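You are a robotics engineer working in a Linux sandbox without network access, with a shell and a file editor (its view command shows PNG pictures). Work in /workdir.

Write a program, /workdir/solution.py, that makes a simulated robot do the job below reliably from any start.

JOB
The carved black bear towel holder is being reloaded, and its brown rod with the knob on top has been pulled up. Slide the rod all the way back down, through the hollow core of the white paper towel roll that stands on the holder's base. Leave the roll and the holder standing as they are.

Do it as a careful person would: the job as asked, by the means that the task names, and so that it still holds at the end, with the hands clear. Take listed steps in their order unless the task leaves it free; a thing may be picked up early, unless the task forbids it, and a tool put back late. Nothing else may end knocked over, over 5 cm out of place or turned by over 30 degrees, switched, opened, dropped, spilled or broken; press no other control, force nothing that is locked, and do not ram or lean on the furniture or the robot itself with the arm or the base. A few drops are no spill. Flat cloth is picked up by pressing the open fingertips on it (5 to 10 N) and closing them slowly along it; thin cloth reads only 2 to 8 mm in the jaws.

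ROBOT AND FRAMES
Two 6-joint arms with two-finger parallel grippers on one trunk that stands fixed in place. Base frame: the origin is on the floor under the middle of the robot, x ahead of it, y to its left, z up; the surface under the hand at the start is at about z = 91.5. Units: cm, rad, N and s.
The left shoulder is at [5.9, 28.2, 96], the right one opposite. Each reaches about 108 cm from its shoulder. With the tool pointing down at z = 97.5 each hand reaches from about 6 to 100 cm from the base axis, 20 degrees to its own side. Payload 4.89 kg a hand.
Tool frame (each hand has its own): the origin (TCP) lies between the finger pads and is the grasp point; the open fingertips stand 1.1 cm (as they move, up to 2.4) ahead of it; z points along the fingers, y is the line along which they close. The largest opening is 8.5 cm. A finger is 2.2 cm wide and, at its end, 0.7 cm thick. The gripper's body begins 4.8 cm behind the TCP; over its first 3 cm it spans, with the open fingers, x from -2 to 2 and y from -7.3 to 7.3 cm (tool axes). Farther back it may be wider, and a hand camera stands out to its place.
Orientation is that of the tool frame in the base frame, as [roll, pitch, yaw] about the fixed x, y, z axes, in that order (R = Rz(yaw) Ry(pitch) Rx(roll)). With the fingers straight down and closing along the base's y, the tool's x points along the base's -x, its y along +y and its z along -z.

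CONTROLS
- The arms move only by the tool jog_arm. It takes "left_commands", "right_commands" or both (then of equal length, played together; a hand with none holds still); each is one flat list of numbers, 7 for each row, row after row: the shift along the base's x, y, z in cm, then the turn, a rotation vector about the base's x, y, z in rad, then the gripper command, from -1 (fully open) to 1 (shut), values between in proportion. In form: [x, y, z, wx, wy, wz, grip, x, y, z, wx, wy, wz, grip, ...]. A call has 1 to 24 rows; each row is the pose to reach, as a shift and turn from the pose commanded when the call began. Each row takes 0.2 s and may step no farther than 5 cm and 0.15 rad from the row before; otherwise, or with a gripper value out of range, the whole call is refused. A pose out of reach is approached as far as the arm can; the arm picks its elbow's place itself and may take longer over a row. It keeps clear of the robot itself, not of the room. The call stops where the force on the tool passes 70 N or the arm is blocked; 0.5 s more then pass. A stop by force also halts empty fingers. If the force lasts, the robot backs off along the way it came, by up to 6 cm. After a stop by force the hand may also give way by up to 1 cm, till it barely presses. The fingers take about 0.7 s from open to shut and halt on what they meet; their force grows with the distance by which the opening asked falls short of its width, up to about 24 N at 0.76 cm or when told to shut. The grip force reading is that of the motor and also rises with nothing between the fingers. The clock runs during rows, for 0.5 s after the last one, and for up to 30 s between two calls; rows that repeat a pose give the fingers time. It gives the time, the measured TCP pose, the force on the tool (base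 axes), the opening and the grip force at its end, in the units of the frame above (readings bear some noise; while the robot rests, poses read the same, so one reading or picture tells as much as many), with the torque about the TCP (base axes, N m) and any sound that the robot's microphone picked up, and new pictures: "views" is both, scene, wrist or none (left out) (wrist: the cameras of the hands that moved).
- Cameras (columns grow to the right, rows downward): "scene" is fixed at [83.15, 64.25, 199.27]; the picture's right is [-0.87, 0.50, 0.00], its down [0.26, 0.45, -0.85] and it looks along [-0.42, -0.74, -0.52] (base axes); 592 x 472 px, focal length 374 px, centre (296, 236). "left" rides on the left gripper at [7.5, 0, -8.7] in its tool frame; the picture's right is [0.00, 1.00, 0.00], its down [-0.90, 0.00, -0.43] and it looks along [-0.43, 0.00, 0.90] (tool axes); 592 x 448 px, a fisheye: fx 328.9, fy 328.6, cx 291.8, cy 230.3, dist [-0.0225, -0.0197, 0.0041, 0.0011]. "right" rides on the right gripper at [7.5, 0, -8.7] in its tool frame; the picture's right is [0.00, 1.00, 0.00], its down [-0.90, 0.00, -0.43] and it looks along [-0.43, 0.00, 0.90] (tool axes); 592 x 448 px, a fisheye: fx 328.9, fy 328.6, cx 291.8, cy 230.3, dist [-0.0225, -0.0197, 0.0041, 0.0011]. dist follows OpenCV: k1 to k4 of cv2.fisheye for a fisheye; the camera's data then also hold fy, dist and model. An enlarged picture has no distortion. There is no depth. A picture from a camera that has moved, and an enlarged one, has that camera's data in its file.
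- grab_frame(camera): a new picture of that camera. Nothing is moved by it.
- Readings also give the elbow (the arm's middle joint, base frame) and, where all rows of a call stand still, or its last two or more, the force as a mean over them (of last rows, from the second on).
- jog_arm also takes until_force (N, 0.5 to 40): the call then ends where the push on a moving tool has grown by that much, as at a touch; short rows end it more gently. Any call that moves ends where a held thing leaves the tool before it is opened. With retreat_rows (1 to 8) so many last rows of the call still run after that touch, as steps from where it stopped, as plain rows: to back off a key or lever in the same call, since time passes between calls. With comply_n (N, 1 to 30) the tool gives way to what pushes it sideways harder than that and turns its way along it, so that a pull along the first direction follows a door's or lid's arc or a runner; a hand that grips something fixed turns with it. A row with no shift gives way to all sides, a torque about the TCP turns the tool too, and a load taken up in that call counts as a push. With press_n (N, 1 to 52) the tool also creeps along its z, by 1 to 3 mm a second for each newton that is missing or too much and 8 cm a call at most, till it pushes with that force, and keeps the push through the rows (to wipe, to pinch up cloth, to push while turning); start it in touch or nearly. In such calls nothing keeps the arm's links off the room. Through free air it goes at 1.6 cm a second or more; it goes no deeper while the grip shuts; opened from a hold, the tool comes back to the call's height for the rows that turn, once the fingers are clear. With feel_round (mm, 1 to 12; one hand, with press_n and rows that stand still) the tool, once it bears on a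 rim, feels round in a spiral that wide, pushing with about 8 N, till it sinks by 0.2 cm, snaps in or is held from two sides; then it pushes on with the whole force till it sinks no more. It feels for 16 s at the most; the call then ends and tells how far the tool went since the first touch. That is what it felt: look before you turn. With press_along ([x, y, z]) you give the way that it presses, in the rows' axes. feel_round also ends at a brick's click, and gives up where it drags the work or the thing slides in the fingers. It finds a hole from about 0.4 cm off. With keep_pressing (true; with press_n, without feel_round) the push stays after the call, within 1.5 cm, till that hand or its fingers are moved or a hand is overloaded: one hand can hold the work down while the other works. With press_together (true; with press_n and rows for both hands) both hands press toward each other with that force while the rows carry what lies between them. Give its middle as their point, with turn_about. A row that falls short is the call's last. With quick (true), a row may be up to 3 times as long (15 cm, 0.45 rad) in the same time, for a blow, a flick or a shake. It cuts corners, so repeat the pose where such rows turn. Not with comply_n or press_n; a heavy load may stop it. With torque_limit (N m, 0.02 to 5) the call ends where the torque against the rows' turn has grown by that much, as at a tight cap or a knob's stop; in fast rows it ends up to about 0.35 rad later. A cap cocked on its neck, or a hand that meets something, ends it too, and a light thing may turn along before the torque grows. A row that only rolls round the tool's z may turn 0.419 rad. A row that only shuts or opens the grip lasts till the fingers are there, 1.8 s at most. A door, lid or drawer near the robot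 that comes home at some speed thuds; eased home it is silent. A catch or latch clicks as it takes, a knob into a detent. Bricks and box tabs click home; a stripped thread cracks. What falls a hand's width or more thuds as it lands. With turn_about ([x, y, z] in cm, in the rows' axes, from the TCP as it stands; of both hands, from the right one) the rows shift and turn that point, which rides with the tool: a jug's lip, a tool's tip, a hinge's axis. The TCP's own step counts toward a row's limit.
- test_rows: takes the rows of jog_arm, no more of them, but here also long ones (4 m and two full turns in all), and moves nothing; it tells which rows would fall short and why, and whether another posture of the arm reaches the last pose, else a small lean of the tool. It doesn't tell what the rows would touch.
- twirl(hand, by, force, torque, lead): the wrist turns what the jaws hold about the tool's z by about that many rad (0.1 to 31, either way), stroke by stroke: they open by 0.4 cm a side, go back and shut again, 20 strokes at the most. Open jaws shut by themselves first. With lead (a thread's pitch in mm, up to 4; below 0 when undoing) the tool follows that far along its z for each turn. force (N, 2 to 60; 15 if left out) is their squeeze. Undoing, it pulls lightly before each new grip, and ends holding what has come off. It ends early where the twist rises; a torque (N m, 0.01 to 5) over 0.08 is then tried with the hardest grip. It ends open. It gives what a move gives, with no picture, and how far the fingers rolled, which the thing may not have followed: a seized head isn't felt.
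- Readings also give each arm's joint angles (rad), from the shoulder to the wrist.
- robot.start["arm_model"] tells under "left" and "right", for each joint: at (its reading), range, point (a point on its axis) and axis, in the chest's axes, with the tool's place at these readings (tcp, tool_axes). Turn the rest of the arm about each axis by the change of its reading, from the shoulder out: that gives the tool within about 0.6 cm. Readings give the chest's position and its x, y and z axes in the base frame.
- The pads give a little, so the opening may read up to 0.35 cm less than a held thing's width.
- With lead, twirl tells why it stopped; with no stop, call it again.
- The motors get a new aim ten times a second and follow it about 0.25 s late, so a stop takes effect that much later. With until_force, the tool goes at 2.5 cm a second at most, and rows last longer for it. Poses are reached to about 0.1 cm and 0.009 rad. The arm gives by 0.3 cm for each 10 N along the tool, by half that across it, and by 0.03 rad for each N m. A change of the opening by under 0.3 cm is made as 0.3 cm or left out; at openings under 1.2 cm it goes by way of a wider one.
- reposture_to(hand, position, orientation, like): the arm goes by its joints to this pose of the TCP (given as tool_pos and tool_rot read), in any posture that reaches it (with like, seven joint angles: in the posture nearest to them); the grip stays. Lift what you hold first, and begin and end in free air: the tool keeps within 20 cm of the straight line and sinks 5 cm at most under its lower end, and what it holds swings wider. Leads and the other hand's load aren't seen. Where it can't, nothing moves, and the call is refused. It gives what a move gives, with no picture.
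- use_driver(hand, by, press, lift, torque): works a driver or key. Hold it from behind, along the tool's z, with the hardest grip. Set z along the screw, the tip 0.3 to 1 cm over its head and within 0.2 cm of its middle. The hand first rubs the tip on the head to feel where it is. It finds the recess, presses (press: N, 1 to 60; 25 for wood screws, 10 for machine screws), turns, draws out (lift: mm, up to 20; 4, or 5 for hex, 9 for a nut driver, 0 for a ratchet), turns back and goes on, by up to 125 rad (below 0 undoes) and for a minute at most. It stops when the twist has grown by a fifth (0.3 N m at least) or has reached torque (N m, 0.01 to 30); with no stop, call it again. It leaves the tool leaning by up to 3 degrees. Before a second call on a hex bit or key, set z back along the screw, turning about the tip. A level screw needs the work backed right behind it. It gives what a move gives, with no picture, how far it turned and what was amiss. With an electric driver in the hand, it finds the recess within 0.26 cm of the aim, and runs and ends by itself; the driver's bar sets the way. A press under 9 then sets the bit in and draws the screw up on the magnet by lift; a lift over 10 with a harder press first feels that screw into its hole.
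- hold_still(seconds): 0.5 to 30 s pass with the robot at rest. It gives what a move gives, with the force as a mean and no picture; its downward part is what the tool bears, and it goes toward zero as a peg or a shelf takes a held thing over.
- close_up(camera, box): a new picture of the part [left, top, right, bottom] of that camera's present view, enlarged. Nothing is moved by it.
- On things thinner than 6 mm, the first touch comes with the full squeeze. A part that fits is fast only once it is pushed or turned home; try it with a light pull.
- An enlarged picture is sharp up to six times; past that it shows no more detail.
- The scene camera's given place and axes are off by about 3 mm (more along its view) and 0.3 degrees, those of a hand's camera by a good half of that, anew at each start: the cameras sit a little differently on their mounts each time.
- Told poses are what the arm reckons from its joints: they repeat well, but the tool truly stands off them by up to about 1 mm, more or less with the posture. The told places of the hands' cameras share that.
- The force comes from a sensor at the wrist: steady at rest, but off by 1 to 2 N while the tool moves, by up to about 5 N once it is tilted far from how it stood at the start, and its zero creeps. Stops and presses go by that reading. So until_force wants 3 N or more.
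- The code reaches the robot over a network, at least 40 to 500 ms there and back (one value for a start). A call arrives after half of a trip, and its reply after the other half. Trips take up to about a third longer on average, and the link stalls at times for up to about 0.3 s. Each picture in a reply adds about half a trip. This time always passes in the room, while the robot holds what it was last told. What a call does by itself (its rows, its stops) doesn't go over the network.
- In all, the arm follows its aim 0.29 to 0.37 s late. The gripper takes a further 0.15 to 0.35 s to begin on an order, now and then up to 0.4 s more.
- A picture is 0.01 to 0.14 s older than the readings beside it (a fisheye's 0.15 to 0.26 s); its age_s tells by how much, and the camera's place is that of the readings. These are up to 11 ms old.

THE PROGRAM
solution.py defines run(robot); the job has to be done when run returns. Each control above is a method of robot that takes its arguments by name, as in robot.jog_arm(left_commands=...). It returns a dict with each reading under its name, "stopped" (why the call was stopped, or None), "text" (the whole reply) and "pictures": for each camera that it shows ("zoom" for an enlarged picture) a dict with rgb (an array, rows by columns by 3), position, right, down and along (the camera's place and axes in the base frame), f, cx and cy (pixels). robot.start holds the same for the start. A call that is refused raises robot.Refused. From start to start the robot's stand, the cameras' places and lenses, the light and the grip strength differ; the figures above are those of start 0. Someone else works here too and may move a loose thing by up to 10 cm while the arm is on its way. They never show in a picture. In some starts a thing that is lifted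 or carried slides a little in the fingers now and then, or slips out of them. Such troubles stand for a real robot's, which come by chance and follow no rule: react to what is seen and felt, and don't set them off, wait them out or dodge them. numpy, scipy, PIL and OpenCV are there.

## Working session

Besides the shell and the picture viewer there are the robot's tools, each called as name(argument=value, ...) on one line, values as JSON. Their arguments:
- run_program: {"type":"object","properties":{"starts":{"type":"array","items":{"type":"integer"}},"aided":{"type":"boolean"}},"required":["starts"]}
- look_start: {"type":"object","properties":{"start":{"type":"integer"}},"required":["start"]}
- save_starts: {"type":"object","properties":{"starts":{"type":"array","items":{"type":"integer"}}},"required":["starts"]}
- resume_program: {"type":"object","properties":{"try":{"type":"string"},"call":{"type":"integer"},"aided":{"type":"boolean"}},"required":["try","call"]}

Start 0 reads:
time: 0.0
left_tool_pos: [51.29, 28.22, 122.96]
left_tool_rot: [-3.141, 0.0, 3.141]
left_wrist_force: [0.0, 0.0, 0.0]
left_wrist_torque: [0.0, 0.0, 0.0]
left_gripper_width: 8.53
left_grasp_force: 0.0
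left_joint angles: [0.009, -0.066, 0.0, 1.412, 1.346, 1.571, 0.007]
left_elbow: [3.2, 41.3, 138.4]
right_tool_pos: [51.31, -28.19, 122.98]
right_tool_rot: [3.142, 0.002, -3.142]
right_wrist_force: [0.0, 0.0, 0.0]
right_wrist_torque: [0.0, 0.0, 0.0]
right_gripper_width: 8.53
right_grasp_force: 0.2
right_joint angles: [0.009, -0.066, 0.0, 1.412, 1.347, 1.571, 0.009]
right_elbow: [3.2, -41.29, 138.4]
chest position: [-0.0, 0.0, 96.01]
chest axes: [[1.0, 0.0, 0.0], [0.0, 1.0, 0.0], [0.0, 0.0, 1.0]]
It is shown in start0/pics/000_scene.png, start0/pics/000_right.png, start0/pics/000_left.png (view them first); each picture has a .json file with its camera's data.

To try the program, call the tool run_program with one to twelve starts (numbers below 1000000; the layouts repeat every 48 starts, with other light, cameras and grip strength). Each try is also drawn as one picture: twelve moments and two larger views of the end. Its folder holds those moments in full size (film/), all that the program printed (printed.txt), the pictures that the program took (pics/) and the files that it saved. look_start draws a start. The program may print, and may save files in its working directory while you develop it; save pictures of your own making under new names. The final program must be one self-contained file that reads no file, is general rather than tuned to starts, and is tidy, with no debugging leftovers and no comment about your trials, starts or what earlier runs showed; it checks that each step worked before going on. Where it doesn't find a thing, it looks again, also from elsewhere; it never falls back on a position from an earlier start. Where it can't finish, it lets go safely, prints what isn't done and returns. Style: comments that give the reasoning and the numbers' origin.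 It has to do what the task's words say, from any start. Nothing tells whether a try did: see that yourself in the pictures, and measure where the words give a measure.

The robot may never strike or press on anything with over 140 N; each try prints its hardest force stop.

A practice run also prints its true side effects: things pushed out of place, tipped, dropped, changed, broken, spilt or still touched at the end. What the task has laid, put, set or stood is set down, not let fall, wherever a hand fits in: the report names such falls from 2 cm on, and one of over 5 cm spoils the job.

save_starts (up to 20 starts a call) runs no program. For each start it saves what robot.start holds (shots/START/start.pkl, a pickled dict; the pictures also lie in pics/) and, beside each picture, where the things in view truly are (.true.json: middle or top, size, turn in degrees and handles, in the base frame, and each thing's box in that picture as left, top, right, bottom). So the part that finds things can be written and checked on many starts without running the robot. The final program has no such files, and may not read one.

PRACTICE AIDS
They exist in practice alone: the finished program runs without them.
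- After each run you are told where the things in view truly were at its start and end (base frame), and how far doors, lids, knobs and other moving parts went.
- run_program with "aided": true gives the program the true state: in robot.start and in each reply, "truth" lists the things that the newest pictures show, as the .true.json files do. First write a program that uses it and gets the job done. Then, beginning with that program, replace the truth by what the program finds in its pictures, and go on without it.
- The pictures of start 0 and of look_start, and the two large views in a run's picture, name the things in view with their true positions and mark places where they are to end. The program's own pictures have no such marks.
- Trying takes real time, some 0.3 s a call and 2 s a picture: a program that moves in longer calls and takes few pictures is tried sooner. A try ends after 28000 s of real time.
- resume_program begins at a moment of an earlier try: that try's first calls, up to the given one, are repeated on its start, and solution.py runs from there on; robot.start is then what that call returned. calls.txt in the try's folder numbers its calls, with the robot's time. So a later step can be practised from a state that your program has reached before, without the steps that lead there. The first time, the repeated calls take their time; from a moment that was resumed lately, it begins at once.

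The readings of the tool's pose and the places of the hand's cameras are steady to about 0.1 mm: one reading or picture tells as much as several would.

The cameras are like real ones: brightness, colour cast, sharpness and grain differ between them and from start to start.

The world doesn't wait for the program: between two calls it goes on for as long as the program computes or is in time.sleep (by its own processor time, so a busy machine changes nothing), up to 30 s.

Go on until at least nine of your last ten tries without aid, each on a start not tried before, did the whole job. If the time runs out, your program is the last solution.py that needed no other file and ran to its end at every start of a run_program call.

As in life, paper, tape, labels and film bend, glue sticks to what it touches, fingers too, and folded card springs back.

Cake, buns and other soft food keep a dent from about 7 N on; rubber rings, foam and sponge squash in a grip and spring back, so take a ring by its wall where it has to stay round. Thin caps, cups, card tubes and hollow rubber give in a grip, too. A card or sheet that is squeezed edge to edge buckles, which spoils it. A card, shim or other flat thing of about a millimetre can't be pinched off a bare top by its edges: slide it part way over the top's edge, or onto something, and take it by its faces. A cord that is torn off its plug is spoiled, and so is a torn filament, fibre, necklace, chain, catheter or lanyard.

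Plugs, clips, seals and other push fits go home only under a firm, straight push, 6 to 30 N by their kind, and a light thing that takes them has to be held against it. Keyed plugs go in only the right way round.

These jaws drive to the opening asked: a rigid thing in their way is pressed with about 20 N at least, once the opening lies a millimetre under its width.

View /workdir/start0/pics/000_scene.png

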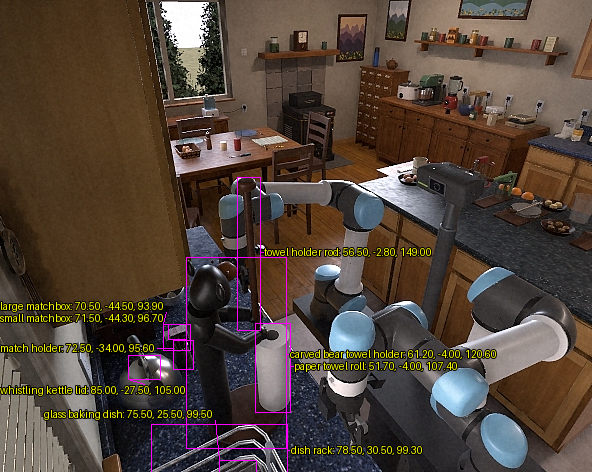

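View /workdir/start0/pics/000_right.png

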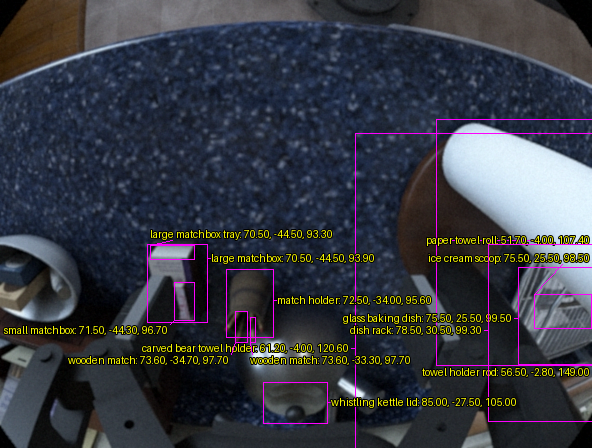

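View /workdir/start0/pics/000_left.png

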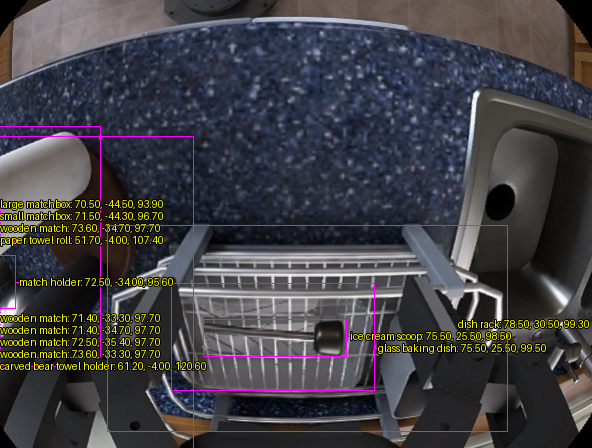

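```bash
cd /workdir; ls -laR . | head -50; cat start0/pics/*.json; nproc; free -g; python3 -V
```

```text
.:
total 16
drwxr-xr-x  4 agent agent 4096 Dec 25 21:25 .
drwxr-xr-x 22 root  root  4096 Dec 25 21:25 ..
drwxr-xr-x  2 agent agent 4096 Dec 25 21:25 pics
drwxr-xr-x  3 agent agent 4096 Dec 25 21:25 start0

./pics:
total 8
drwxr-xr-x 2 agent agent 4096 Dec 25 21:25 .
drwxr-xr-x 4 agent agent 4096 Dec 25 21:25 ..

./start0:
total 12
drwxr-xr-x 3 agent agent 4096 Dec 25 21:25 .
drwxr-xr-x 4 agent agent 4096 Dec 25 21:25 ..
drwxr-xr-x 2 agent agent 4096 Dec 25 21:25 pics

./start0/pics:
total 1328
drwxr-xr-x 2 agent agent   4096 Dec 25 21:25 .
drwxr-xr-x 3 agent agent   4096 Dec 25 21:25 ..
-rw-r--r-- 1 agent agent    270 Jan  1  1970 000_left.json
-rw-r--r-- 1 agent agent 385296 Jan  1  1970 000_left.png
-rw-r--r-- 1 agent agent    268 Jan  1  1970 000_right.json
-rw-r--r-- 1 agent agent 412757 Jan  1  1970 000_right.png
-rw-r--r-- 1 agent agent    194 Jan  1  1970 000_scene.json
-rw-r--r-- 1 agent agent 535309 Jan  1  1970 000_scene.png
{"position": [43.59, 28.13, 131.58], "right": [-0.0009, 1.0, 0.0017], "down": [0.9038, 0.0001, 0.4278], "along": [0.4278, 0.0019, -0.9038], "f": 328.9, "cx": 291.8, "cy": 230.3, "fy": 328.6, "dist": [-0.0225, -0.0197, 0.0041, 0.0011], "model": "fisheye", "age_s": 0.243}{"position": [43.71, -28.25, 131.78], "right": [-0.0022, 1.0, 0.0021], "down": [0.903, 0.001, 0.4297], "along": [0.4297, 0.0029, -0.903], "f": 328.9, "cx": 291.8, "cy": 230.3, "fy": 328.6, "dist": [-0.0225, -0.0197, 0.0041, 0.0011], "model": "fisheye", "age_s": 0.189}{"position": [83.15, 64.25, 199.27], "right": [-0.8681, 0.4963, 0.0], "down": [0.2596, 0.4541, -0.8523], "along": [-0.423, -0.7399, -0.523], "f": 374.2, "cx": 296.0, "cy": 236.0, "age_s": 0.118}2
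               total        used        free      shared  buff/cache   available
Mem:               3           0           3           0           0           3
Swap:              0           0           0
Python 3.13.15
```

save_starts(starts=[0,1,2,3,4,5,6,7,8,9,10,11,12,13,14,15,16,17,18,19])

```text
shots/0: start.pkl, pics/000_scene.true.json, pics/000_right.true.json, pics/000_left.true.json
shots/1: start.pkl, pics/000_scene.true.json, pics/000_right.true.json, pics/000_left.true.json
shots/2: start.pkl, pics/000_scene.true.json, pics/000_right.true.json, pics/000_left.true.json
shots/3: start.pkl, pics/000_scene.true.json, pics/000_right.true.json, pics/000_left.true.json
shots/4: start.pkl, pics/000_scene.true.json, pics/000_right.true.json, pics/000_left.true.json
shots/5: start.pkl, pics/000_scene.true.json, pics/000_right.true.json, pics/000_left.true.json
shots/6: start.pkl, pics/000_scene.true.json, pics/000_right.true.json, pics/000_left.true.json
shots/7: start.pkl, pics/000_scene.true.json, pics/000_right.true.json, pics/000_left.true.json
shots/8: start.pkl, pics/000_scene.true.json, pics/000_right.true.json, pics/000_left.true.json
shots/9: start.pkl, pics/000_scene.true.json, pics/000_right.true.json, pics/000_left.true.json
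shots/10: start.pkl, pics/000_scene.true.json, pics/000_right.true.json, pics/000_left.true.json
shots/11: start.pkl, pics/000_scene.true.json, pics/000_right.true.json, pics/000_left.true.json
shots/12: start.pkl, pics/000_scene.true.json, pics/000_right.true.json, pics/000_left.true.json
shots/13: start.pkl, pics/000_scene.true.json, pics/000_right.true.json, pics/000_left.true.json
shots/14: start.pkl, pics/000_scene.true.json, pics/000_right.true.json, pics/000_left.true.json
shots/15: start.pkl, pics/000_scene.true.json, pics/000_right.true.json, pics/000_left.true.json
shots/16: start.pkl, pics/000_scene.true.json, pics/000_right.true.json, pics/000_left.true.json
shots/17: start.pkl, pics/000_scene.true.json, pics/000_right.true.json, pics/000_left.true.json
shots/18: start.pkl, pics/000_scene.true.json, pics/000_right.true.json, pics/000_left.true.json
shots/19: start.pkl, pics/000_scene.true.json, pics/000_right.true.json, pics/000_left.true.json
```

look_start(start=1)

```text
time: 0.0
left_tool_pos: [51.29, 28.22, 122.94]
left_tool_rot: [-3.141, 0.0, -3.141]
left_wrist_force: [0.0, 0.0, 0.0]
left_wrist_torque: [0.0, 0.0, 0.0]
left_gripper_width: 8.51
left_grasp_force: 0.1
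left_joint angles: [0.009, -0.066, 0.0, 1.412, 1.346, 1.571, 0.009]
left_elbow: [3.23, 41.3, 138.39]
right_tool_pos: [51.3, -28.24, 122.94]
right_tool_rot: [-3.141, 0.0, -3.142]
right_wrist_force: [0.0, 0.0, 0.0]
right_wrist_torque: [0.0, 0.0, 0.0]
right_gripper_width: 8.51
right_grasp_force: 0.1
right_joint angles: [0.009, -0.066, 0.0, 1.412, 1.346, 1.571, 0.009]
right_elbow: [3.2, -41.3, 138.39]
chest position: [-0.0, 0.01, 95.99]
chest axes: [[1.0, 0.0, 0.0], [0.0, 1.0, 0.0], [0.0, 0.0, 1.0]]
pictures: runs/002_start1/pics/000_scene.png, runs/002_start1/pics/000_right.png, runs/002_start1/pics/000_left.png
```

```bash
cd /workdir; ls shots/0 shots/0/pics; cat shots/0/pics/000_scene.true.json; python3 -c "
import pickle
s=pickle.load(open('shots/0/start.pkl','rb'))
for k,v in s.items():
    if k=='pictures':
        for c,p in v.items(): print(c,{a:(b if a!='rgb' else b.shape) for a,b in p.items()})
    else: print(k,repr(v))
"
```

```text
shots/0:
pics
start.pkl

shots/0/pics:
000_left.json
000_left.png
000_left.true.json
000_right.json
000_right.png
000_right.true.json
000_scene.json
000_scene.png
000_scene.true.json
{"time_s": 0.0, "things": [{"name": "towel holder rod", "centre": [56.5, -2.8, 149.0], "handles": [[56.5, -2.8, 168.0]], "moves": "slides", "axis": [0.0, 0.0, 1.0], "now": 30.91, "shut_open": [0.0, 31.0], "box": [237, 177, 260, 330]}, {"name": "paper towel roll", "centre": [51.7, -4.0, 107.4], "size": [9.8, 9.8, 27.5], "yaw": -90.0, "tilt": 0, "foot_top_z": [93.7, 121.2], "box": [255, 323, 290, 412]}, {"name": "carved bear towel holder", "centre": [61.2, -4.0, 120.6], "size": [19.0, 25.1, 58.2], "yaw": -90.0, "tilt": 0, "foot_top_z": [91.5, 149.7], "box": [186, 257, 286, 448]}, {"name": "wooden match", "centre": [71.4, -33.3, 97.7], "size": [0.3, 0.3,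 6.6], "yaw": 153.0, "tilt": 13, "foot_top_z": [94.5, 101.0]}, {"name": "wooden match", "centre": [71.4, -34.7, 97.7], "size": [0.3, 0.3, 6.6], "yaw": -153.0, "tilt": 13, "foot_top_z": [94.5, 101.0]}, {"name": "wooden match", "centre": [72.5, -35.4, 97.7], "size": [0.3, 0.3, 6.6], "yaw": -90.0, "tilt": 14, "foot_top_z": [94.5, 101.0]}, {"name": "wooden match", "centre": [73.6, -33.3, 97.7], "size": [0.3, 0.3, 6.6], "yaw": 27.0, "tilt": 13, "foot_top_z": [94.5, 101.0]}, {"name": "ice cream scoop", "centre": [75.5, 25.5, 98.5], "size": [19.5, 5.0, 5.0], "yaw": -90.0, "tilt": 6, "foot_top_z": [95.1, 102.0]}, {"name": "wooden match", "centre": [73.6, -34.7, 97.7], "size": [0.3, 0.3, 6.6], "yaw": -27.0, "tilt": 13, "foot_top_z": [94.5, 101.0]}, {"name": "glass baking dish", "centre": [75.5, 25.5, 99.5], "size": [25.0, 17.0, 6.0], "yaw": -90.0, "tilt": 0, "foot_top_z": [96.5, 102.5], "box": [219, 460, 256, 472]}, {"name": "match holder", "centre": [72.5, -34.0, 95.6], "size": [6.2, 6.2, 8.3], "yaw": -90.0, "tilt": 0, "foot_top_z": [91.5, 99.8], "box": [173, 340, 193, 369]}, {"name": "small matchbox", "centre": [71.5, -44.3, 96.7], "size": [3.8, 5.5, 1.6], "yaw": -90.0, "tilt": 0, "foot_top_z": [95.9, 97.5], "box": [168, 324, 186, 339]}, {"name": "dish rack", "centre": [78.5, 30.5, 99.3], "size": [47.1, 33.6, 15.7], "yaw": -90.0, "tilt": 0, "foot_top_z": [91.5, 107.2], "box": [151, 424, 287, 472]}, {"name": "large matchbox", "centre": [70.5, -44.5, 93.9], "size": [6.0, 11.0, 4.0], "yaw": -90.0, "tilt": 0, "foot_top_z": [91.9, 95.9], "box": [163, 324, 190, 350]}, {"name": "whistling kettle lid", "centre": [85.0, -27.5, 105.0], "size": [9.2, 9.2, 4.5], "yaw": -82.0, "tilt": 0, "foot_top_z": [102.7, 107.2], "box": [128, 355, 160, 379]}, {"name": "large matchbox tray", "centre": [70.5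, -44.5, 93.3], "handles": [[65.0, -44.5, 93.9]], "moves": "slides", "axis": [-1.0, 0.0, 0.0], "now": 0.0, "shut_open": [0.0, 7.7]}]}stopped None
text 'time: 0.0\nleft_tool_pos: [51.29, 28.22, 122.96]\nleft_tool_rot: [-3.141, 0.0, 3.141]\nleft_wrist_force: [0.0, 0.0, 0.0]\nleft_wrist_torque: [0.0, 0.0, 0.0]\nleft_gripper_width: 8.53\nleft_grasp_force: 0.0\nleft_joint angles: [0.009, -0.066, 0.0, 1.412, 1.346, 1.571, 0.007]\nleft_elbow: [3.2, 41.3, 138.4]\nright_tool_pos: [51.31, -28.19, 122.98]\nright_tool_rot: [3.142, 0.002, -3.142]\nright_wrist_force: [0.0, 0.0, 0.0]\nright_wrist_torque: [0.0, 0.0, 0.0]\nright_gripper_width: 8.53\nright_grasp_force: 0.2\nright_joint angles: [0.009, -0.066, 0.0, 1.412, 1.347, 1.571, 0.009]\nright_elbow: [3.2, -41.29, 138.4]\nchest position: [-0.0, 0.0, 96.01]\nchest axes: [[1.0, 0.0, 0.0], [0.0, 1.0, 0.0], [0.0, 0.0, 1.0]]'
time 0.0
left_tool_pos [51.29, 28.22, 122.96]
left_tool_rot [-3.141, 0.0, 3.141]
left_wrist_force [0.0, 0.0, 0.0]
left_wrist_torque [0.0, 0.0, 0.0]
left_gripper_width 8.53
left_grasp_force 0.0
left_joint angles [0.009, -0.066, 0.0, 1.412, 1.346, 1.571, 0.007]
left_elbow [3.2, 41.3, 138.4]
right_tool_pos [51.31, -28.19, 122.98]
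right_tool_rot [3.142, 0.002, -3.142]
right_wrist_force [0.0, 0.0, 0.0]
right_wrist_torque [0.0, 0.0, 0.0]
right_gripper_width 8.53
right_grasp_force 0.2
right_joint angles [0.009, -0.066, 0.0, 1.412, 1.347, 1.571, 0.009]
right_elbow [3.2, -41.29, 138.4]
chest position [-0.0, 0.0, 96.01]
chest axes [[1.0, 0.0, 0.0], [0.0, 1.0, 0.0], [0.0, 0.0, 1.0]]
scene {'position': array([ 83.15,  64.25, 199.27]), 'right': array([-0.8681,  0.4963,  0.    ]), 'down': array([ 0.2596,  0.4541, -0.8523]), 'along': array([-0.423 , -0.7399, -0.523 ]), 'f': 374.2, 'cx': 296.0, 'cy': 236.0, 'age_s': 0.118, 'rgb': (472, 592, 3)}
right {'position': array([ 43.71, -28.25, 131.78]), 'right': array([-0.0022,  1.    ,  0.0021]), 'down': array([0.903 , 0.001 , 0.4297]), 'along': array([ 0.4297,  0.0029, -0.903 ]), 'f': 328.9, 'cx': 291.8, 'cy': 230.3, 'fy': 328.6, 'dist': array([-0.0225, -0.0197,  0.0041,  0.0011]), 'model': 'fisheye', 'age_s': 0.189, 'rgb': (448, 592, 3)}
left {'position': array([ 43.59,  28.13, 131.58]), 'right': array([-9.0e-04,  1.0e+00,  1.7e-03]), 'down': array([9.038e-01, 1.000e-04, 4.278e-01]), 'along': array([ 0.4278,  0.0019, -0.9038]), 'f': 328.9, 'cx': 291.8, 'cy': 230.3, 'fy': 328.6, 'dist': array([-0.0225, -0.0197,  0.0041,  0.0011]), 'model': 'fisheye', 'age_s': 0.243, 'rgb': (448, 592, 3)}
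arm_model {'left': {'at': [0.00803, -0.06615, 0.0, 1.41249, 1.34582, 1.57045, 0.00768], 'range': [[-2.96706, 2.96706], [-1.65806, 1.95477], [0.0, 0.0], [0.03491, 2.86234], [-1.15192, 4.76475], [-2.96706, 2.96706], [-3.05433, 3.05433]], 'point': [[6.0, 42.0, 0.0], [5.89, 28.2, 0.0], [5.89, 28.2, 0.0], [3.18, 41.32, 42.41], [41.4, 41.02, 51.13], [41.3, 28.32, 51.13], [51.29, 28.23, 41.13]], 'axis': [[0.0, 0.0, -1.0], [0.008, 1.0, 0.0], [0.0, 0.0, 0.0], [0.008, 1.0, 0.0], [-0.008, -1.0, 0.0], [1.0, -0.008, -0.0005], [0.0005, 0.0003, 1.0]], 'slides': [False, False, False, False, False, False, False], 'tcp': [51.28, 28.23, 26.92], 'tool_axes': [[-1.0, 0.0003, 0.0005], [0.0003, 1.0, -0.0003], [-0.0005, -0.0003, -1.0]]}, 'right': {'at': [0.00908, -0.0665, 0.0, 1.4118, 1.3467, 1.57115, 0.0082], 'range': [[-2.96706, 2.96706], [-1.65806, 1.95477], [0.0, 0.0], [0.03491, 2.86234], [-1.15192, 4.76475], [-2.96706, 2.96706], [-3.05433, 3.05433]], 'point': [[6.0, -42.0, 0.0], [5.88, -28.2, 0.0], [5.88, -28.2, 0.0], [3.17, -41.33, 42.41], [41.38, -40.98, 51.17], [41.26, -28.28, 51.17], [51.28, -28.19, 41.19]], 'axis': [[0.0, 0.0, 1.0], [-0.0091, 1.0, 0.0], [0.0, 0.0, 0.0], [-0.0091, 1.0, 0.0], [0.0091, -1.0, 0.0], [-1.0, -0.0091, -0.0014], [0.0014, -0.0003, -1.0]], 'slides': [False, False, False, False, False, False, False], 'tcp': [51.3, -28.2, 26.98], 'tool_axes': [[-1.0, -0.0008, -0.0014], [-0.0008, 1.0, -0.0003], [0.0014, -0.0003, -1.0]]}}
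```

View /workdir/runs/002_start1/pics/000_scene.png

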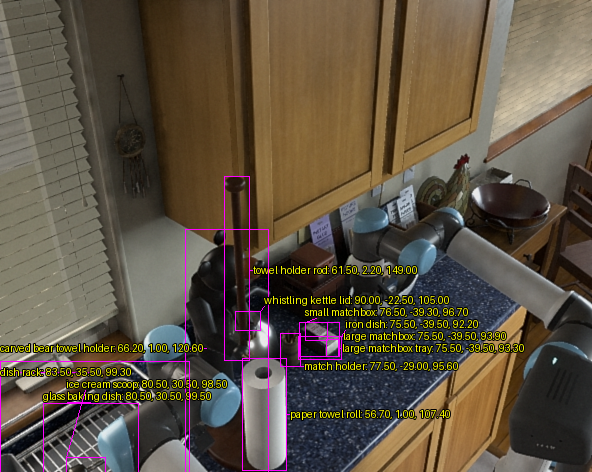

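save_starts(starts=[20,21,22,23,24,25,26,27,28,29,30,31,32,33,34,35,36,37,38,39])

```text
shots/20: start.pkl, pics/000_scene.true.json, pics/000_right.true.json, pics/000_left.true.json
shots/21: start.pkl, pics/000_scene.true.json, pics/000_right.true.json, pics/000_left.true.json
shots/22: start.pkl, pics/000_scene.true.json, pics/000_right.true.json, pics/000_left.true.json
shots/23: start.pkl, pics/000_scene.true.json, pics/000_right.true.json, pics/000_left.true.json
shots/24: start.pkl, pics/000_scene.true.json, pics/000_right.true.json, pics/000_left.true.json
shots/25: start.pkl, pics/000_scene.true.json, pics/000_right.true.json, pics/000_left.true.json
shots/26: start.pkl, pics/000_scene.true.json, pics/000_right.true.json, pics/000_left.true.json
shots/27: start.pkl, pics/000_scene.true.json, pics/000_right.true.json, pics/000_left.true.json
shots/28: start.pkl, pics/000_scene.true.json, pics/000_right.true.json, pics/000_left.true.json
shots/29: start.pkl, pics/000_scene.true.json, pics/000_right.true.json, pics/000_left.true.json
shots/30: start.pkl, pics/000_scene.true.json, pics/000_right.true.json, pics/000_left.true.json
shots/31: start.pkl, pics/000_scene.true.json, pics/000_right.true.json, pics/000_left.true.json
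shots/32: start.pkl, pics/000_scene.true.json, pics/000_right.true.json, pics/000_left.true.json
shots/33: start.pkl, pics/000_scene.true.json, pics/000_right.true.json, pics/000_left.true.json
shots/34: start.pkl, pics/000_scene.true.json, pics/000_right.true.json, pics/000_left.true.json
shots/35: start.pkl, pics/000_scene.true.json, pics/000_right.true.json, pics/000_left.true.json
shots/36: start.pkl, pics/000_scene.true.json, pics/000_right.true.json, pics/000_left.true.json
shots/37: start.pkl, pics/000_scene.true.json, pics/000_right.true.json, pics/000_left.true.json
shots/38: start.pkl, pics/000_scene.true.json, pics/000_right.true.json, pics/000_left.true.json
shots/39: start.pkl, pics/000_scene.true.json, pics/000_right.true.json, pics/000_left.true.json
```

```bash
cd /workdir; cat > summ.py <<'E'
import pickle,json,sys,numpy as np
from PIL import Image
for i in range(40):
    try: s=pickle.load(open(f'shots/{i}/start.pkl','rb'))
    except: continue
    T={}
    for c in ['scene','left','right']:
        for t in json.load(open(f'shots/{i}/pics/000_{c}.true.json'))['things']: T.setdefault(t['name'],t)
    r=T.get('towel holder rod',{});p=T.get('paper towel roll',{});h=T.get('carved bear towel holder',{})
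    print(i,'rod',r.get('centre'),r.get('handles'),r.get('now'),'roll',p.get('centre'),p.get('size'),'hold',h.get('centre'),h.get('size'),h.get('yaw'),'cam',s['pictures']['scene']['position'],s['pictures']['scene']['f'],s['left_tool_pos'])
E
python3 summ.py
```

```text
0 rod [56.5, -2.8, 149.0] [[56.5, -2.8, 168.0]] 30.91 roll [51.7, -4.0, 107.4] [9.8, 9.8, 27.5] hold [61.2, -4.0, 120.6] [19.0, 25.1, 58.2] -90.0 cam [ 83.15  64.25 199.27] 374.2 [51.29, 28.22, 122.96]
1 rod [61.5, 2.2, 149.0] [[61.5, 2.2, 168.0]] 30.91 roll [56.7, 1.0, 107.4] [9.8, 9.8, 27.5] hold [66.2, 1.0, 120.6] [19.0, 25.1, 58.2] -90.0 cam [-20.71  72.14 224.31] 638.6 [51.29, 28.22, 122.94]
2 rod [61.5, -2.8, 149.0] [[61.5, -2.8, 168.0]] 30.91 roll [56.7, -4.0, 107.4] [9.8, 9.8, 27.5] hold [66.2, -4.0, 120.6] [19.0, 25.1, 58.2] -90.0 cam [ 74.23  70.08 200.39] 459.4 [51.31, 28.22, 122.91]
3 rod [51.5, 2.2, 149.0] [[51.5, 2.2, 168.0]] 30.91 roll [46.7, 1.0, 107.4] [9.8, 9.8, 27.5] hold [56.2, 1.0, 120.6] [19.0, 25.1, 58.2] -90.0 cam [ 2.0000e-01 -4.4560e+01  2.1777e+02] 499.3 [51.25, 28.18, 122.99]
4 rod [56.5, 2.2, 149.0] [[56.5, 2.2, 168.0]] 30.91 roll [51.7, 1.0, 107.4] [9.8, 9.8, 27.5] hold [61.2, 1.0, 120.6] [19.0, 25.1, 58.2] -90.0 cam [  4.21  37.03 221.63] 525.2 [51.25, 28.2, 123.04]
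5 rod [56.5, -2.8, 149.0] [[56.5, -2.8, 168.0]] 30.91 roll [51.7, -4.0, 107.4] [9.8, 9.8, 27.5] hold [61.2, -4.0, 120.6] [19.0, 25.1, 58.2] -90.0 cam [ 82.35  62.31 202.31] 378.6 [51.27, 28.19, 123.01]
6 rod [61.5, 2.2, 149.0] [[61.5, 2.2, 168.0]] 30.91 roll [56.7, 1.0, 107.4] [9.8, 9.8, 27.5] hold [66.2, 1.0, 120.6] [19.0, 25.1, 58.2] -90.0 cam [ 86.78  66.94 196.6 ] 383.3 [51.27, 28.18, 122.97]
7 rod [61.5, -2.8, 149.0] [[61.5, -2.8, 168.0]] 30.91 roll [56.7, -4.0, 107.4] [9.8, 9.8, 27.5] hold [66.2, -4.0, 120.6] [19.0, 25.1, 58.2] -90.0 cam [  5.31  62.58 197.43] 451.3 [51.28, 28.2, 122.96]
8 rod [51.5, 2.2, 149.0] [[51.5, 2.2, 168.0]] 30.91 roll [46.7, 1.0, 107.4] [9.8, 9.8, 27.5] hold [56.2, 1.0, 120.6] [19.0, 25.1, 58.2] -90.0 cam [ 16.84  49.16 221.97] 548.4 [51.28, 28.19, 122.96]
9 rod [56.5, 2.2, 149.0] [[56.5, 2.2, 168.0]] 30.91 roll [51.7, 1.0, 107.4] [9.8, 9.8, 27.5] hold [61.2, 1.0, 120.6] [19.0, 25.1, 58.2] -90.0 cam [  8.94  44.81 219.63] 517.7 [51.28, 28.2, 122.97]
10 rod [56.5, -2.8, 149.0] [[56.5, -2.8, 168.0]] 30.91 roll [51.7, -4.0, 107.4] [9.8, 9.8, 27.5] hold [61.2, -4.0, 120.6] [19.0, 25.1, 58.2] -90.0 cam [ 26.06 -50.43 222.32] 542.8 [51.26, 28.2, 122.95]
11 rod [61.5, 2.2, 149.0] [[61.5, 2.2, 168.0]] 30.91 roll [56.7, 1.0, 107.4] [9.8, 9.8, 27.5] hold [66.2, 1.0, 120.6] [19.0, 25.1, 58.2] -90.0 cam [ 18.15 -48.05 219.47] 512.6 [51.29, 28.18, 122.96]
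12 rod [61.5, -2.8, 149.0] [[61.5, -2.8, 168.0]] 30.91 roll [56.7, -4.0, 107.4] [9.8, 9.8, 27.5] hold [66.2, -4.0, 120.6] [19.0, 25.1, 58.2] -90.0 cam [ 21.47  46.5  221.91] 542.2 [51.22, 28.22, 122.99]
13 rod [51.5, 2.2, 149.0] [[51.5, 2.2, 168.0]] 30.91 roll [46.7, 1.0, 107.4] [9.8, 9.8, 27.5] hold [56.2, 1.0, 120.6] [19.0, 25.1, 58.2] -90.0 cam [ -0.75 -53.99 209.86] 441.6 [51.3, 28.25, 122.96]
14 rod [56.5, 2.2, 149.0] [[56.5, 2.2, 168.0]] 30.91 roll [51.7, 1.0, 107.4] [9.8, 9.8, 27.5] hold [61.2, 1.0, 120.6] [19.0, 25.1, 58.2] -90.0 cam [  1.99  55.72 206.61] 460.3 [51.27, 28.24, 123.01]
15 rod [56.5, -2.8, 149.0] [[56.5, -2.8, 168.0]] 30.91 roll [51.7, -4.0, 107.4] [9.8, 9.8, 27.5] hold [61.2, -4.0, 120.6] [19.0, 25.1, 58.2] -90.0 cam [  9.94  65.78 200.9 ] 458.5 [51.3, 28.13, 122.9]
16 rod [61.5, 2.2, 149.0] [[61.5, 2.2, 168.0]] 30.91 roll [56.7, 1.0, 107.4] [9.8, 9.8, 27.5] hold [66.2, 1.0, 120.6] [19.0, 25.1, 58.2] -90.0 cam [ 22.7  -53.27 217.5 ] 504.9 [51.29, 28.23, 122.94]
17 rod [61.5, -2.8, 149.0] [[61.5, -2.8, 168.0]] 30.91 roll [56.7, -4.0, 107.4] [9.8, 9.8, 27.5] hold [66.2, -4.0, 120.6] [19.0, 25.1, 58.2] -90.0 cam [ 10.67 -45.89 217.19] 491.8 [51.35, 28.15, 122.92]
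18 rod [51.5, 2.2, 149.0] [[51.5, 2.2, 168.0]] 30.91 roll [46.7, 1.0, 107.4] [9.8, 9.8, 27.5] hold [56.2, 1.0, 120.6] [19.0, 25.1, 58.2] -90.0 cam [-17.32  49.35 199.61] 442.1 [51.29, 28.2, 122.98]
19 rod [56.5, 2.2, 149.0] [[56.5, 2.2, 168.0]] 30.91 roll [51.7, 1.0, 107.4] [9.8, 9.8, 27.5] hold [61.2, 1.0, 120.6] [19.0, 25.1, 58.2] -90.0 cam [-12.66 -79.43 227.93] 648.4 [51.27, 28.18, 122.95]
20 rod [56.5, -2.8, 149.0] [[56.5, -2.8, 168.0]] 30.91 roll [51.7, -4.0, 107.4] [9.8, 9.8, 27.5] hold [61.2, -4.0, 120.6] [19.0, 25.1, 58.2] -90.0 cam [ 14.33 -50.06 218.59] 504.3 [51.29, 28.21, 122.95]
21 rod [61.5, 2.2, 149.0] [[61.5, 2.2, 168.0]] 30.91 roll [56.7, 1.0, 107.4] [9.8, 9.8, 27.5] hold [66.2, 1.0, 120.6] [19.0, 25.1, 58.2] -90.0 cam [-18.07 -72.36 226.52] 643.0 [51.29, 28.18, 122.96]
22 rod [61.5, -2.8, 149.0] [[61.5, -2.8, 168.0]] 30.91 roll [56.7, -4.0, 107.4] [9.8, 9.8, 27.5] hold [66.2, -4.0, 120.6] [19.0, 25.1, 58.2] -90.0 cam [ 90.88  57.7  204.85] 402.2 [51.23, 28.21, 122.98]
23 rod [51.5, 2.2, 149.0] [[51.5, 2.2, 168.0]] 30.91 roll [46.7, 1.0, 107.4] [9.8, 9.8, 27.5] hold [56.2, 1.0, 120.6] [19.0, 25.1, 58.2] -90.0 cam [-15.18  49.31 201.99] 446.7 [51.29, 28.21, 122.98]
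24 rod [56.5, 2.2, 149.0] [[56.5, 2.2, 168.0]] 30.91 roll [51.7, 1.0, 107.4] [9.8, 9.8, 27.5] hold [61.2, 1.0, 120.6] [19.0, 25.1, 58.2] -90.0 cam [  9.81  56.64 210.84] 476.1 [51.28, 28.18, 122.95]
25 rod [61.5, 2.2, 149.0] [[61.5, 2.2, 168.0]] 30.91 roll [56.7, 1.0, 107.4] [9.8, 9.8, 27.5] hold [66.2, 1.0, 120.6] [19.0, 25.1, 58.2] -90.0 cam [ -1.04 -54.3  201.18] 411.4 [51.29, 28.21, 122.96]
26 rod [61.5, -2.8, 149.0] [[61.5, -2.8, 168.0]] 30.91 roll [56.7, -4.0, 107.4] [9.8, 9.8, 27.5] hold [66.2, -4.0, 120.6] [19.0, 25.1, 58.2] -90.0 cam [ 22.52  64.82 206.38] 506.8 [51.28, 28.2, 122.92]
27 rod [51.5, 2.2, 149.0] [[51.5, 2.2, 168.0]] 30.91 roll [46.7, 1.0, 107.4] [9.8, 9.8, 27.5] hold [56.2, 1.0, 120.6] [19.0, 25.1, 58.2] -90.0 cam [ -3.83 -52.4  209.14] 447.9 [51.27, 28.17, 122.97]
28 rod [56.5, 2.2, 149.0] [[56.5, 2.2, 168.0]] 30.91 roll [51.7, 1.0, 107.4] [9.8, 9.8, 27.5] hold [61.2, 1.0, 120.6] [19.0, 25.1, 58.2] -90.0 cam [ 1.5000e-01 -4.7660e+01  2.1234e+02] 476.8 [51.3, 28.2, 122.97]
29 rod [61.5, 2.2, 149.0] [[61.5, 2.2, 168.0]] 30.91 roll [56.7, 1.0, 107.4] [9.8, 9.8, 27.5] hold [66.2, 1.0, 120.6] [19.0, 25.1, 58.2] -90.0 cam [  0.67  43.83 211.82] 475.5 [51.27, 28.11, 122.96]
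30 rod [61.5, -2.8, 149.0] [[61.5, -2.8, 168.0]] 30.91 roll [56.7, -4.0, 107.4] [9.8, 9.8, 27.5] hold [66.2, -4.0, 120.6] [19.0, 25.1, 58.2] -90.0 cam [  3.88  49.99 209.55] 477.4 [51.35, 28.17, 122.93]
31 rod [51.5, 2.2, 149.0] [[51.5, 2.2, 168.0]] 30.91 roll [46.7, 1.0, 107.4] [9.8, 9.8, 27.5] hold [56.2, 1.0, 120.6] [19.0, 25.1, 58.2] -90.0 cam [  4.58  61.25 206.03] 459.6 [51.31, 28.21, 122.98]
32 rod [56.5, 2.2, 149.0] [[56.5, 2.2, 168.0]] 30.91 roll [51.7, 1.0, 107.4] [9.8, 9.8, 27.5] hold [61.2, 1.0, 120.6] [19.0, 25.1, 58.2] -90.0 cam [  2.44  50.18 211.92] 477.8 [51.27, 28.22, 122.99]
33 rod [61.5, -2.8, 149.0] [[61.5, -2.8, 168.0]] 30.91 roll [56.7, -4.0, 107.4] [9.8, 9.8, 27.5] hold [66.2, -4.0, 120.6] [19.0, 25.1, 58.2] -90.0 cam [ 12.75  47.84 216.97] 507.8 [51.28, 28.2, 122.96]
34 rod [51.5, 2.2, 149.0] [[51.5, 2.2, 168.0]] 30.91 roll [46.7, 1.0, 107.4] [9.8, 9.8, 27.5] hold [56.2, 1.0, 120.6] [19.0, 25.1, 58.2] -90.0 cam [ -6.91  49.66 209.17] 464.1 [51.24, 28.18, 122.96]
35 rod [56.5, 2.2, 149.0] [[56.5, 2.2, 168.0]] 30.91 roll [51.7, 1.0, 107.4] [9.8, 9.8, 27.5] hold [61.2, 1.0, 120.6] [19.0, 25.1, 58.2] -90.0 cam [  4.99  68.69 192.73] 429.6 [51.23, 28.21, 122.93]
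36 rod [51.5, 2.2, 149.0] [[51.5, 2.2, 168.0]] 30.91 roll [46.7, 1.0, 107.4] [9.8, 9.8, 27.5] hold [56.2, 1.0, 120.6] [19.0, 25.1, 58.2] -90.0 cam [ 12.29 -46.45 222.23] 532.5 [51.29, 28.2, 122.96]
37 rod [56.5, 2.2, 149.0] [[56.5, 2.2, 168.0]] 30.91 roll [51.7, 1.0, 107.4] [9.8, 9.8, 27.5] hold [61.2, 1.0, 120.6] [19.0, 25.1, 58.2] -90.0 cam [  6.06  54.39 210.67] 474.3 [51.31, 28.2, 122.99]
38 rod [51.5, 2.2, 149.0] [[51.5, 2.2, 168.0]] 30.91 roll [46.7, 1.0, 107.4] [9.8, 9.8, 27.5] hold [56.2, 1.0, 120.6] [19.0, 25.1, 58.2] -90.0 cam [-26.31  84.38 214.76] 614.7 [51.26, 28.16, 122.98]
39 rod [56.5, 2.2, 149.0] [[56.5, 2.2, 168.0]] 30.91 roll [51.7, 1.0, 107.4] [9.8, 9.8, 27.5] hold [61.2, 1.0, 120.6] [19.0, 25.1, 58.2] -90.0 cam [ 11.64 -58.59 210.  ] 472.1 [51.33, 28.22, 122.93]
```

```bash
cd /workdir; cat > mont.py <<'E'
import pickle,json,sys,numpy as np
from PIL import Image
def mont(ims,cols,out):
    w=max(i.width for i in ims);h=max(i.height for i in ims)
    rows=(len(ims)+cols-1)//cols
    M=Image.new('RGB',(w*cols,h*rows))
    for k,i in enumerate(ims): M.paste(i,((k%cols)*w,(k//cols)*h))
    M.save(out)
if __name__=='__main__':
    S=[pickle.load(open(f'shots/{i}/start.pkl','rb')) for i in range(12)]
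    mont([Image.fromarray(s['pictures']['scene']['rgb']) for s in S[:9]],3,'m1.png')
E
python3 mont.py
```

```text
(no output)
```

View /workdir/m1.png

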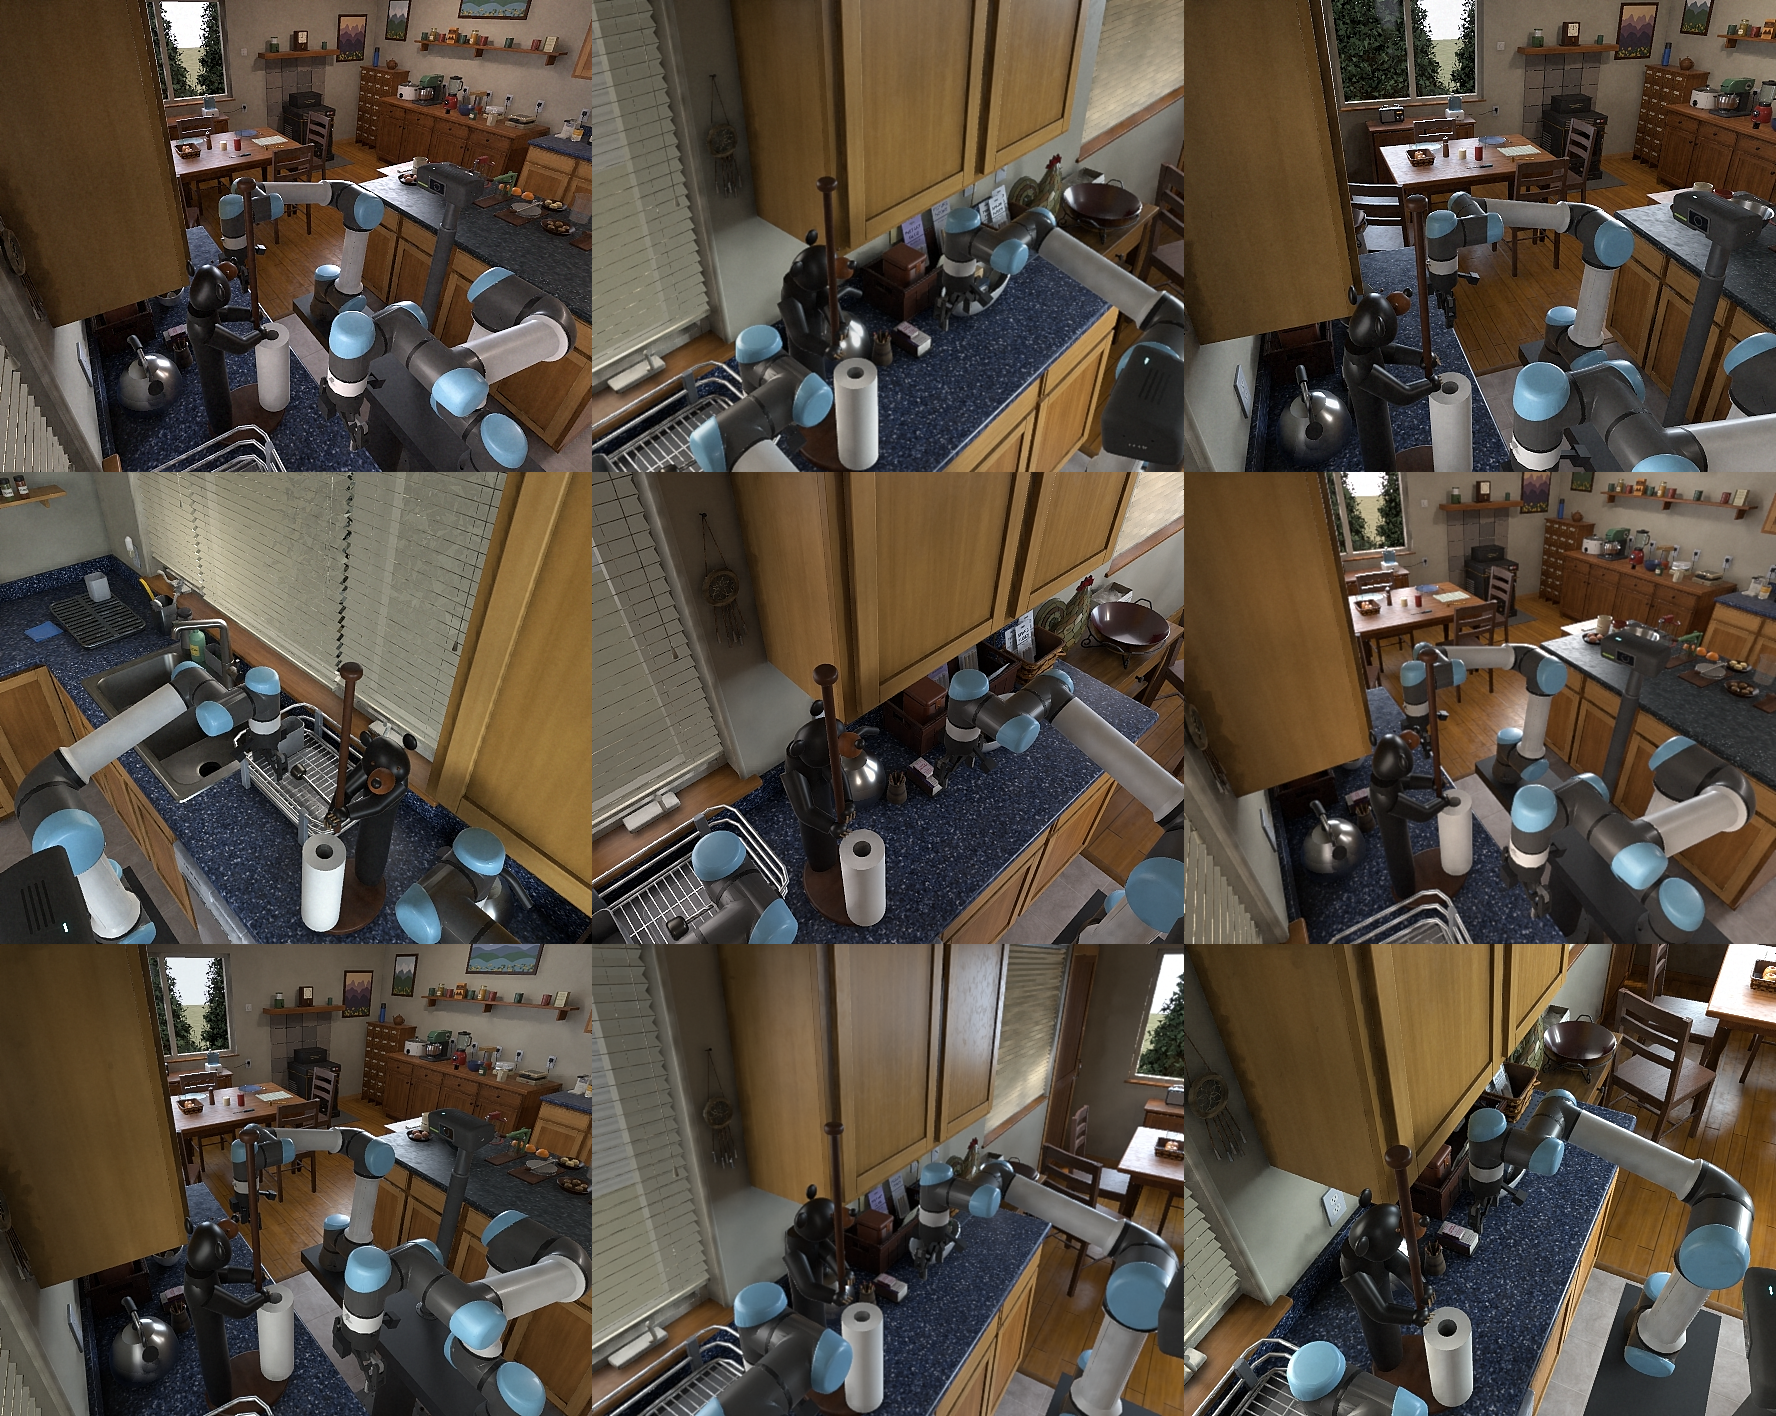

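```bash
cd /workdir; cat > solution.py <<'E'
import numpy as np, pickle
from PIL import Image
def proj(p,X):
    d=np.array(X)-p['position']; z=d@p['along']
    return p['cx']+p['f']*(d@p['right'])/z, p['cy']+p['f']*(d@p['down'])/z
def run(robot):
    T={t['name']:t for t in robot.start['truth']} if isinstance(robot.start['truth'],list) else robot.start['truth']
    print(robot.start['truth'])
    p=robot.start['pictures']['scene']
    r=T['towel holder rod']['centre']
    for z,h in [(125,50),(100,55),(165,35),(135,130)]:
        u,v=proj(p,[r[0],r[1],z])
        o=robot.close_up(camera='scene',box=[max(0,int(u-h)),max(0,int(v-h)),min(591,int(u+h)),min(471,int(v+h))])
        print({k:(v if k!='rgb' else v.shape) for k,v in o['pictures']['zoom'].items()})
E
```

```text
(no output)
```

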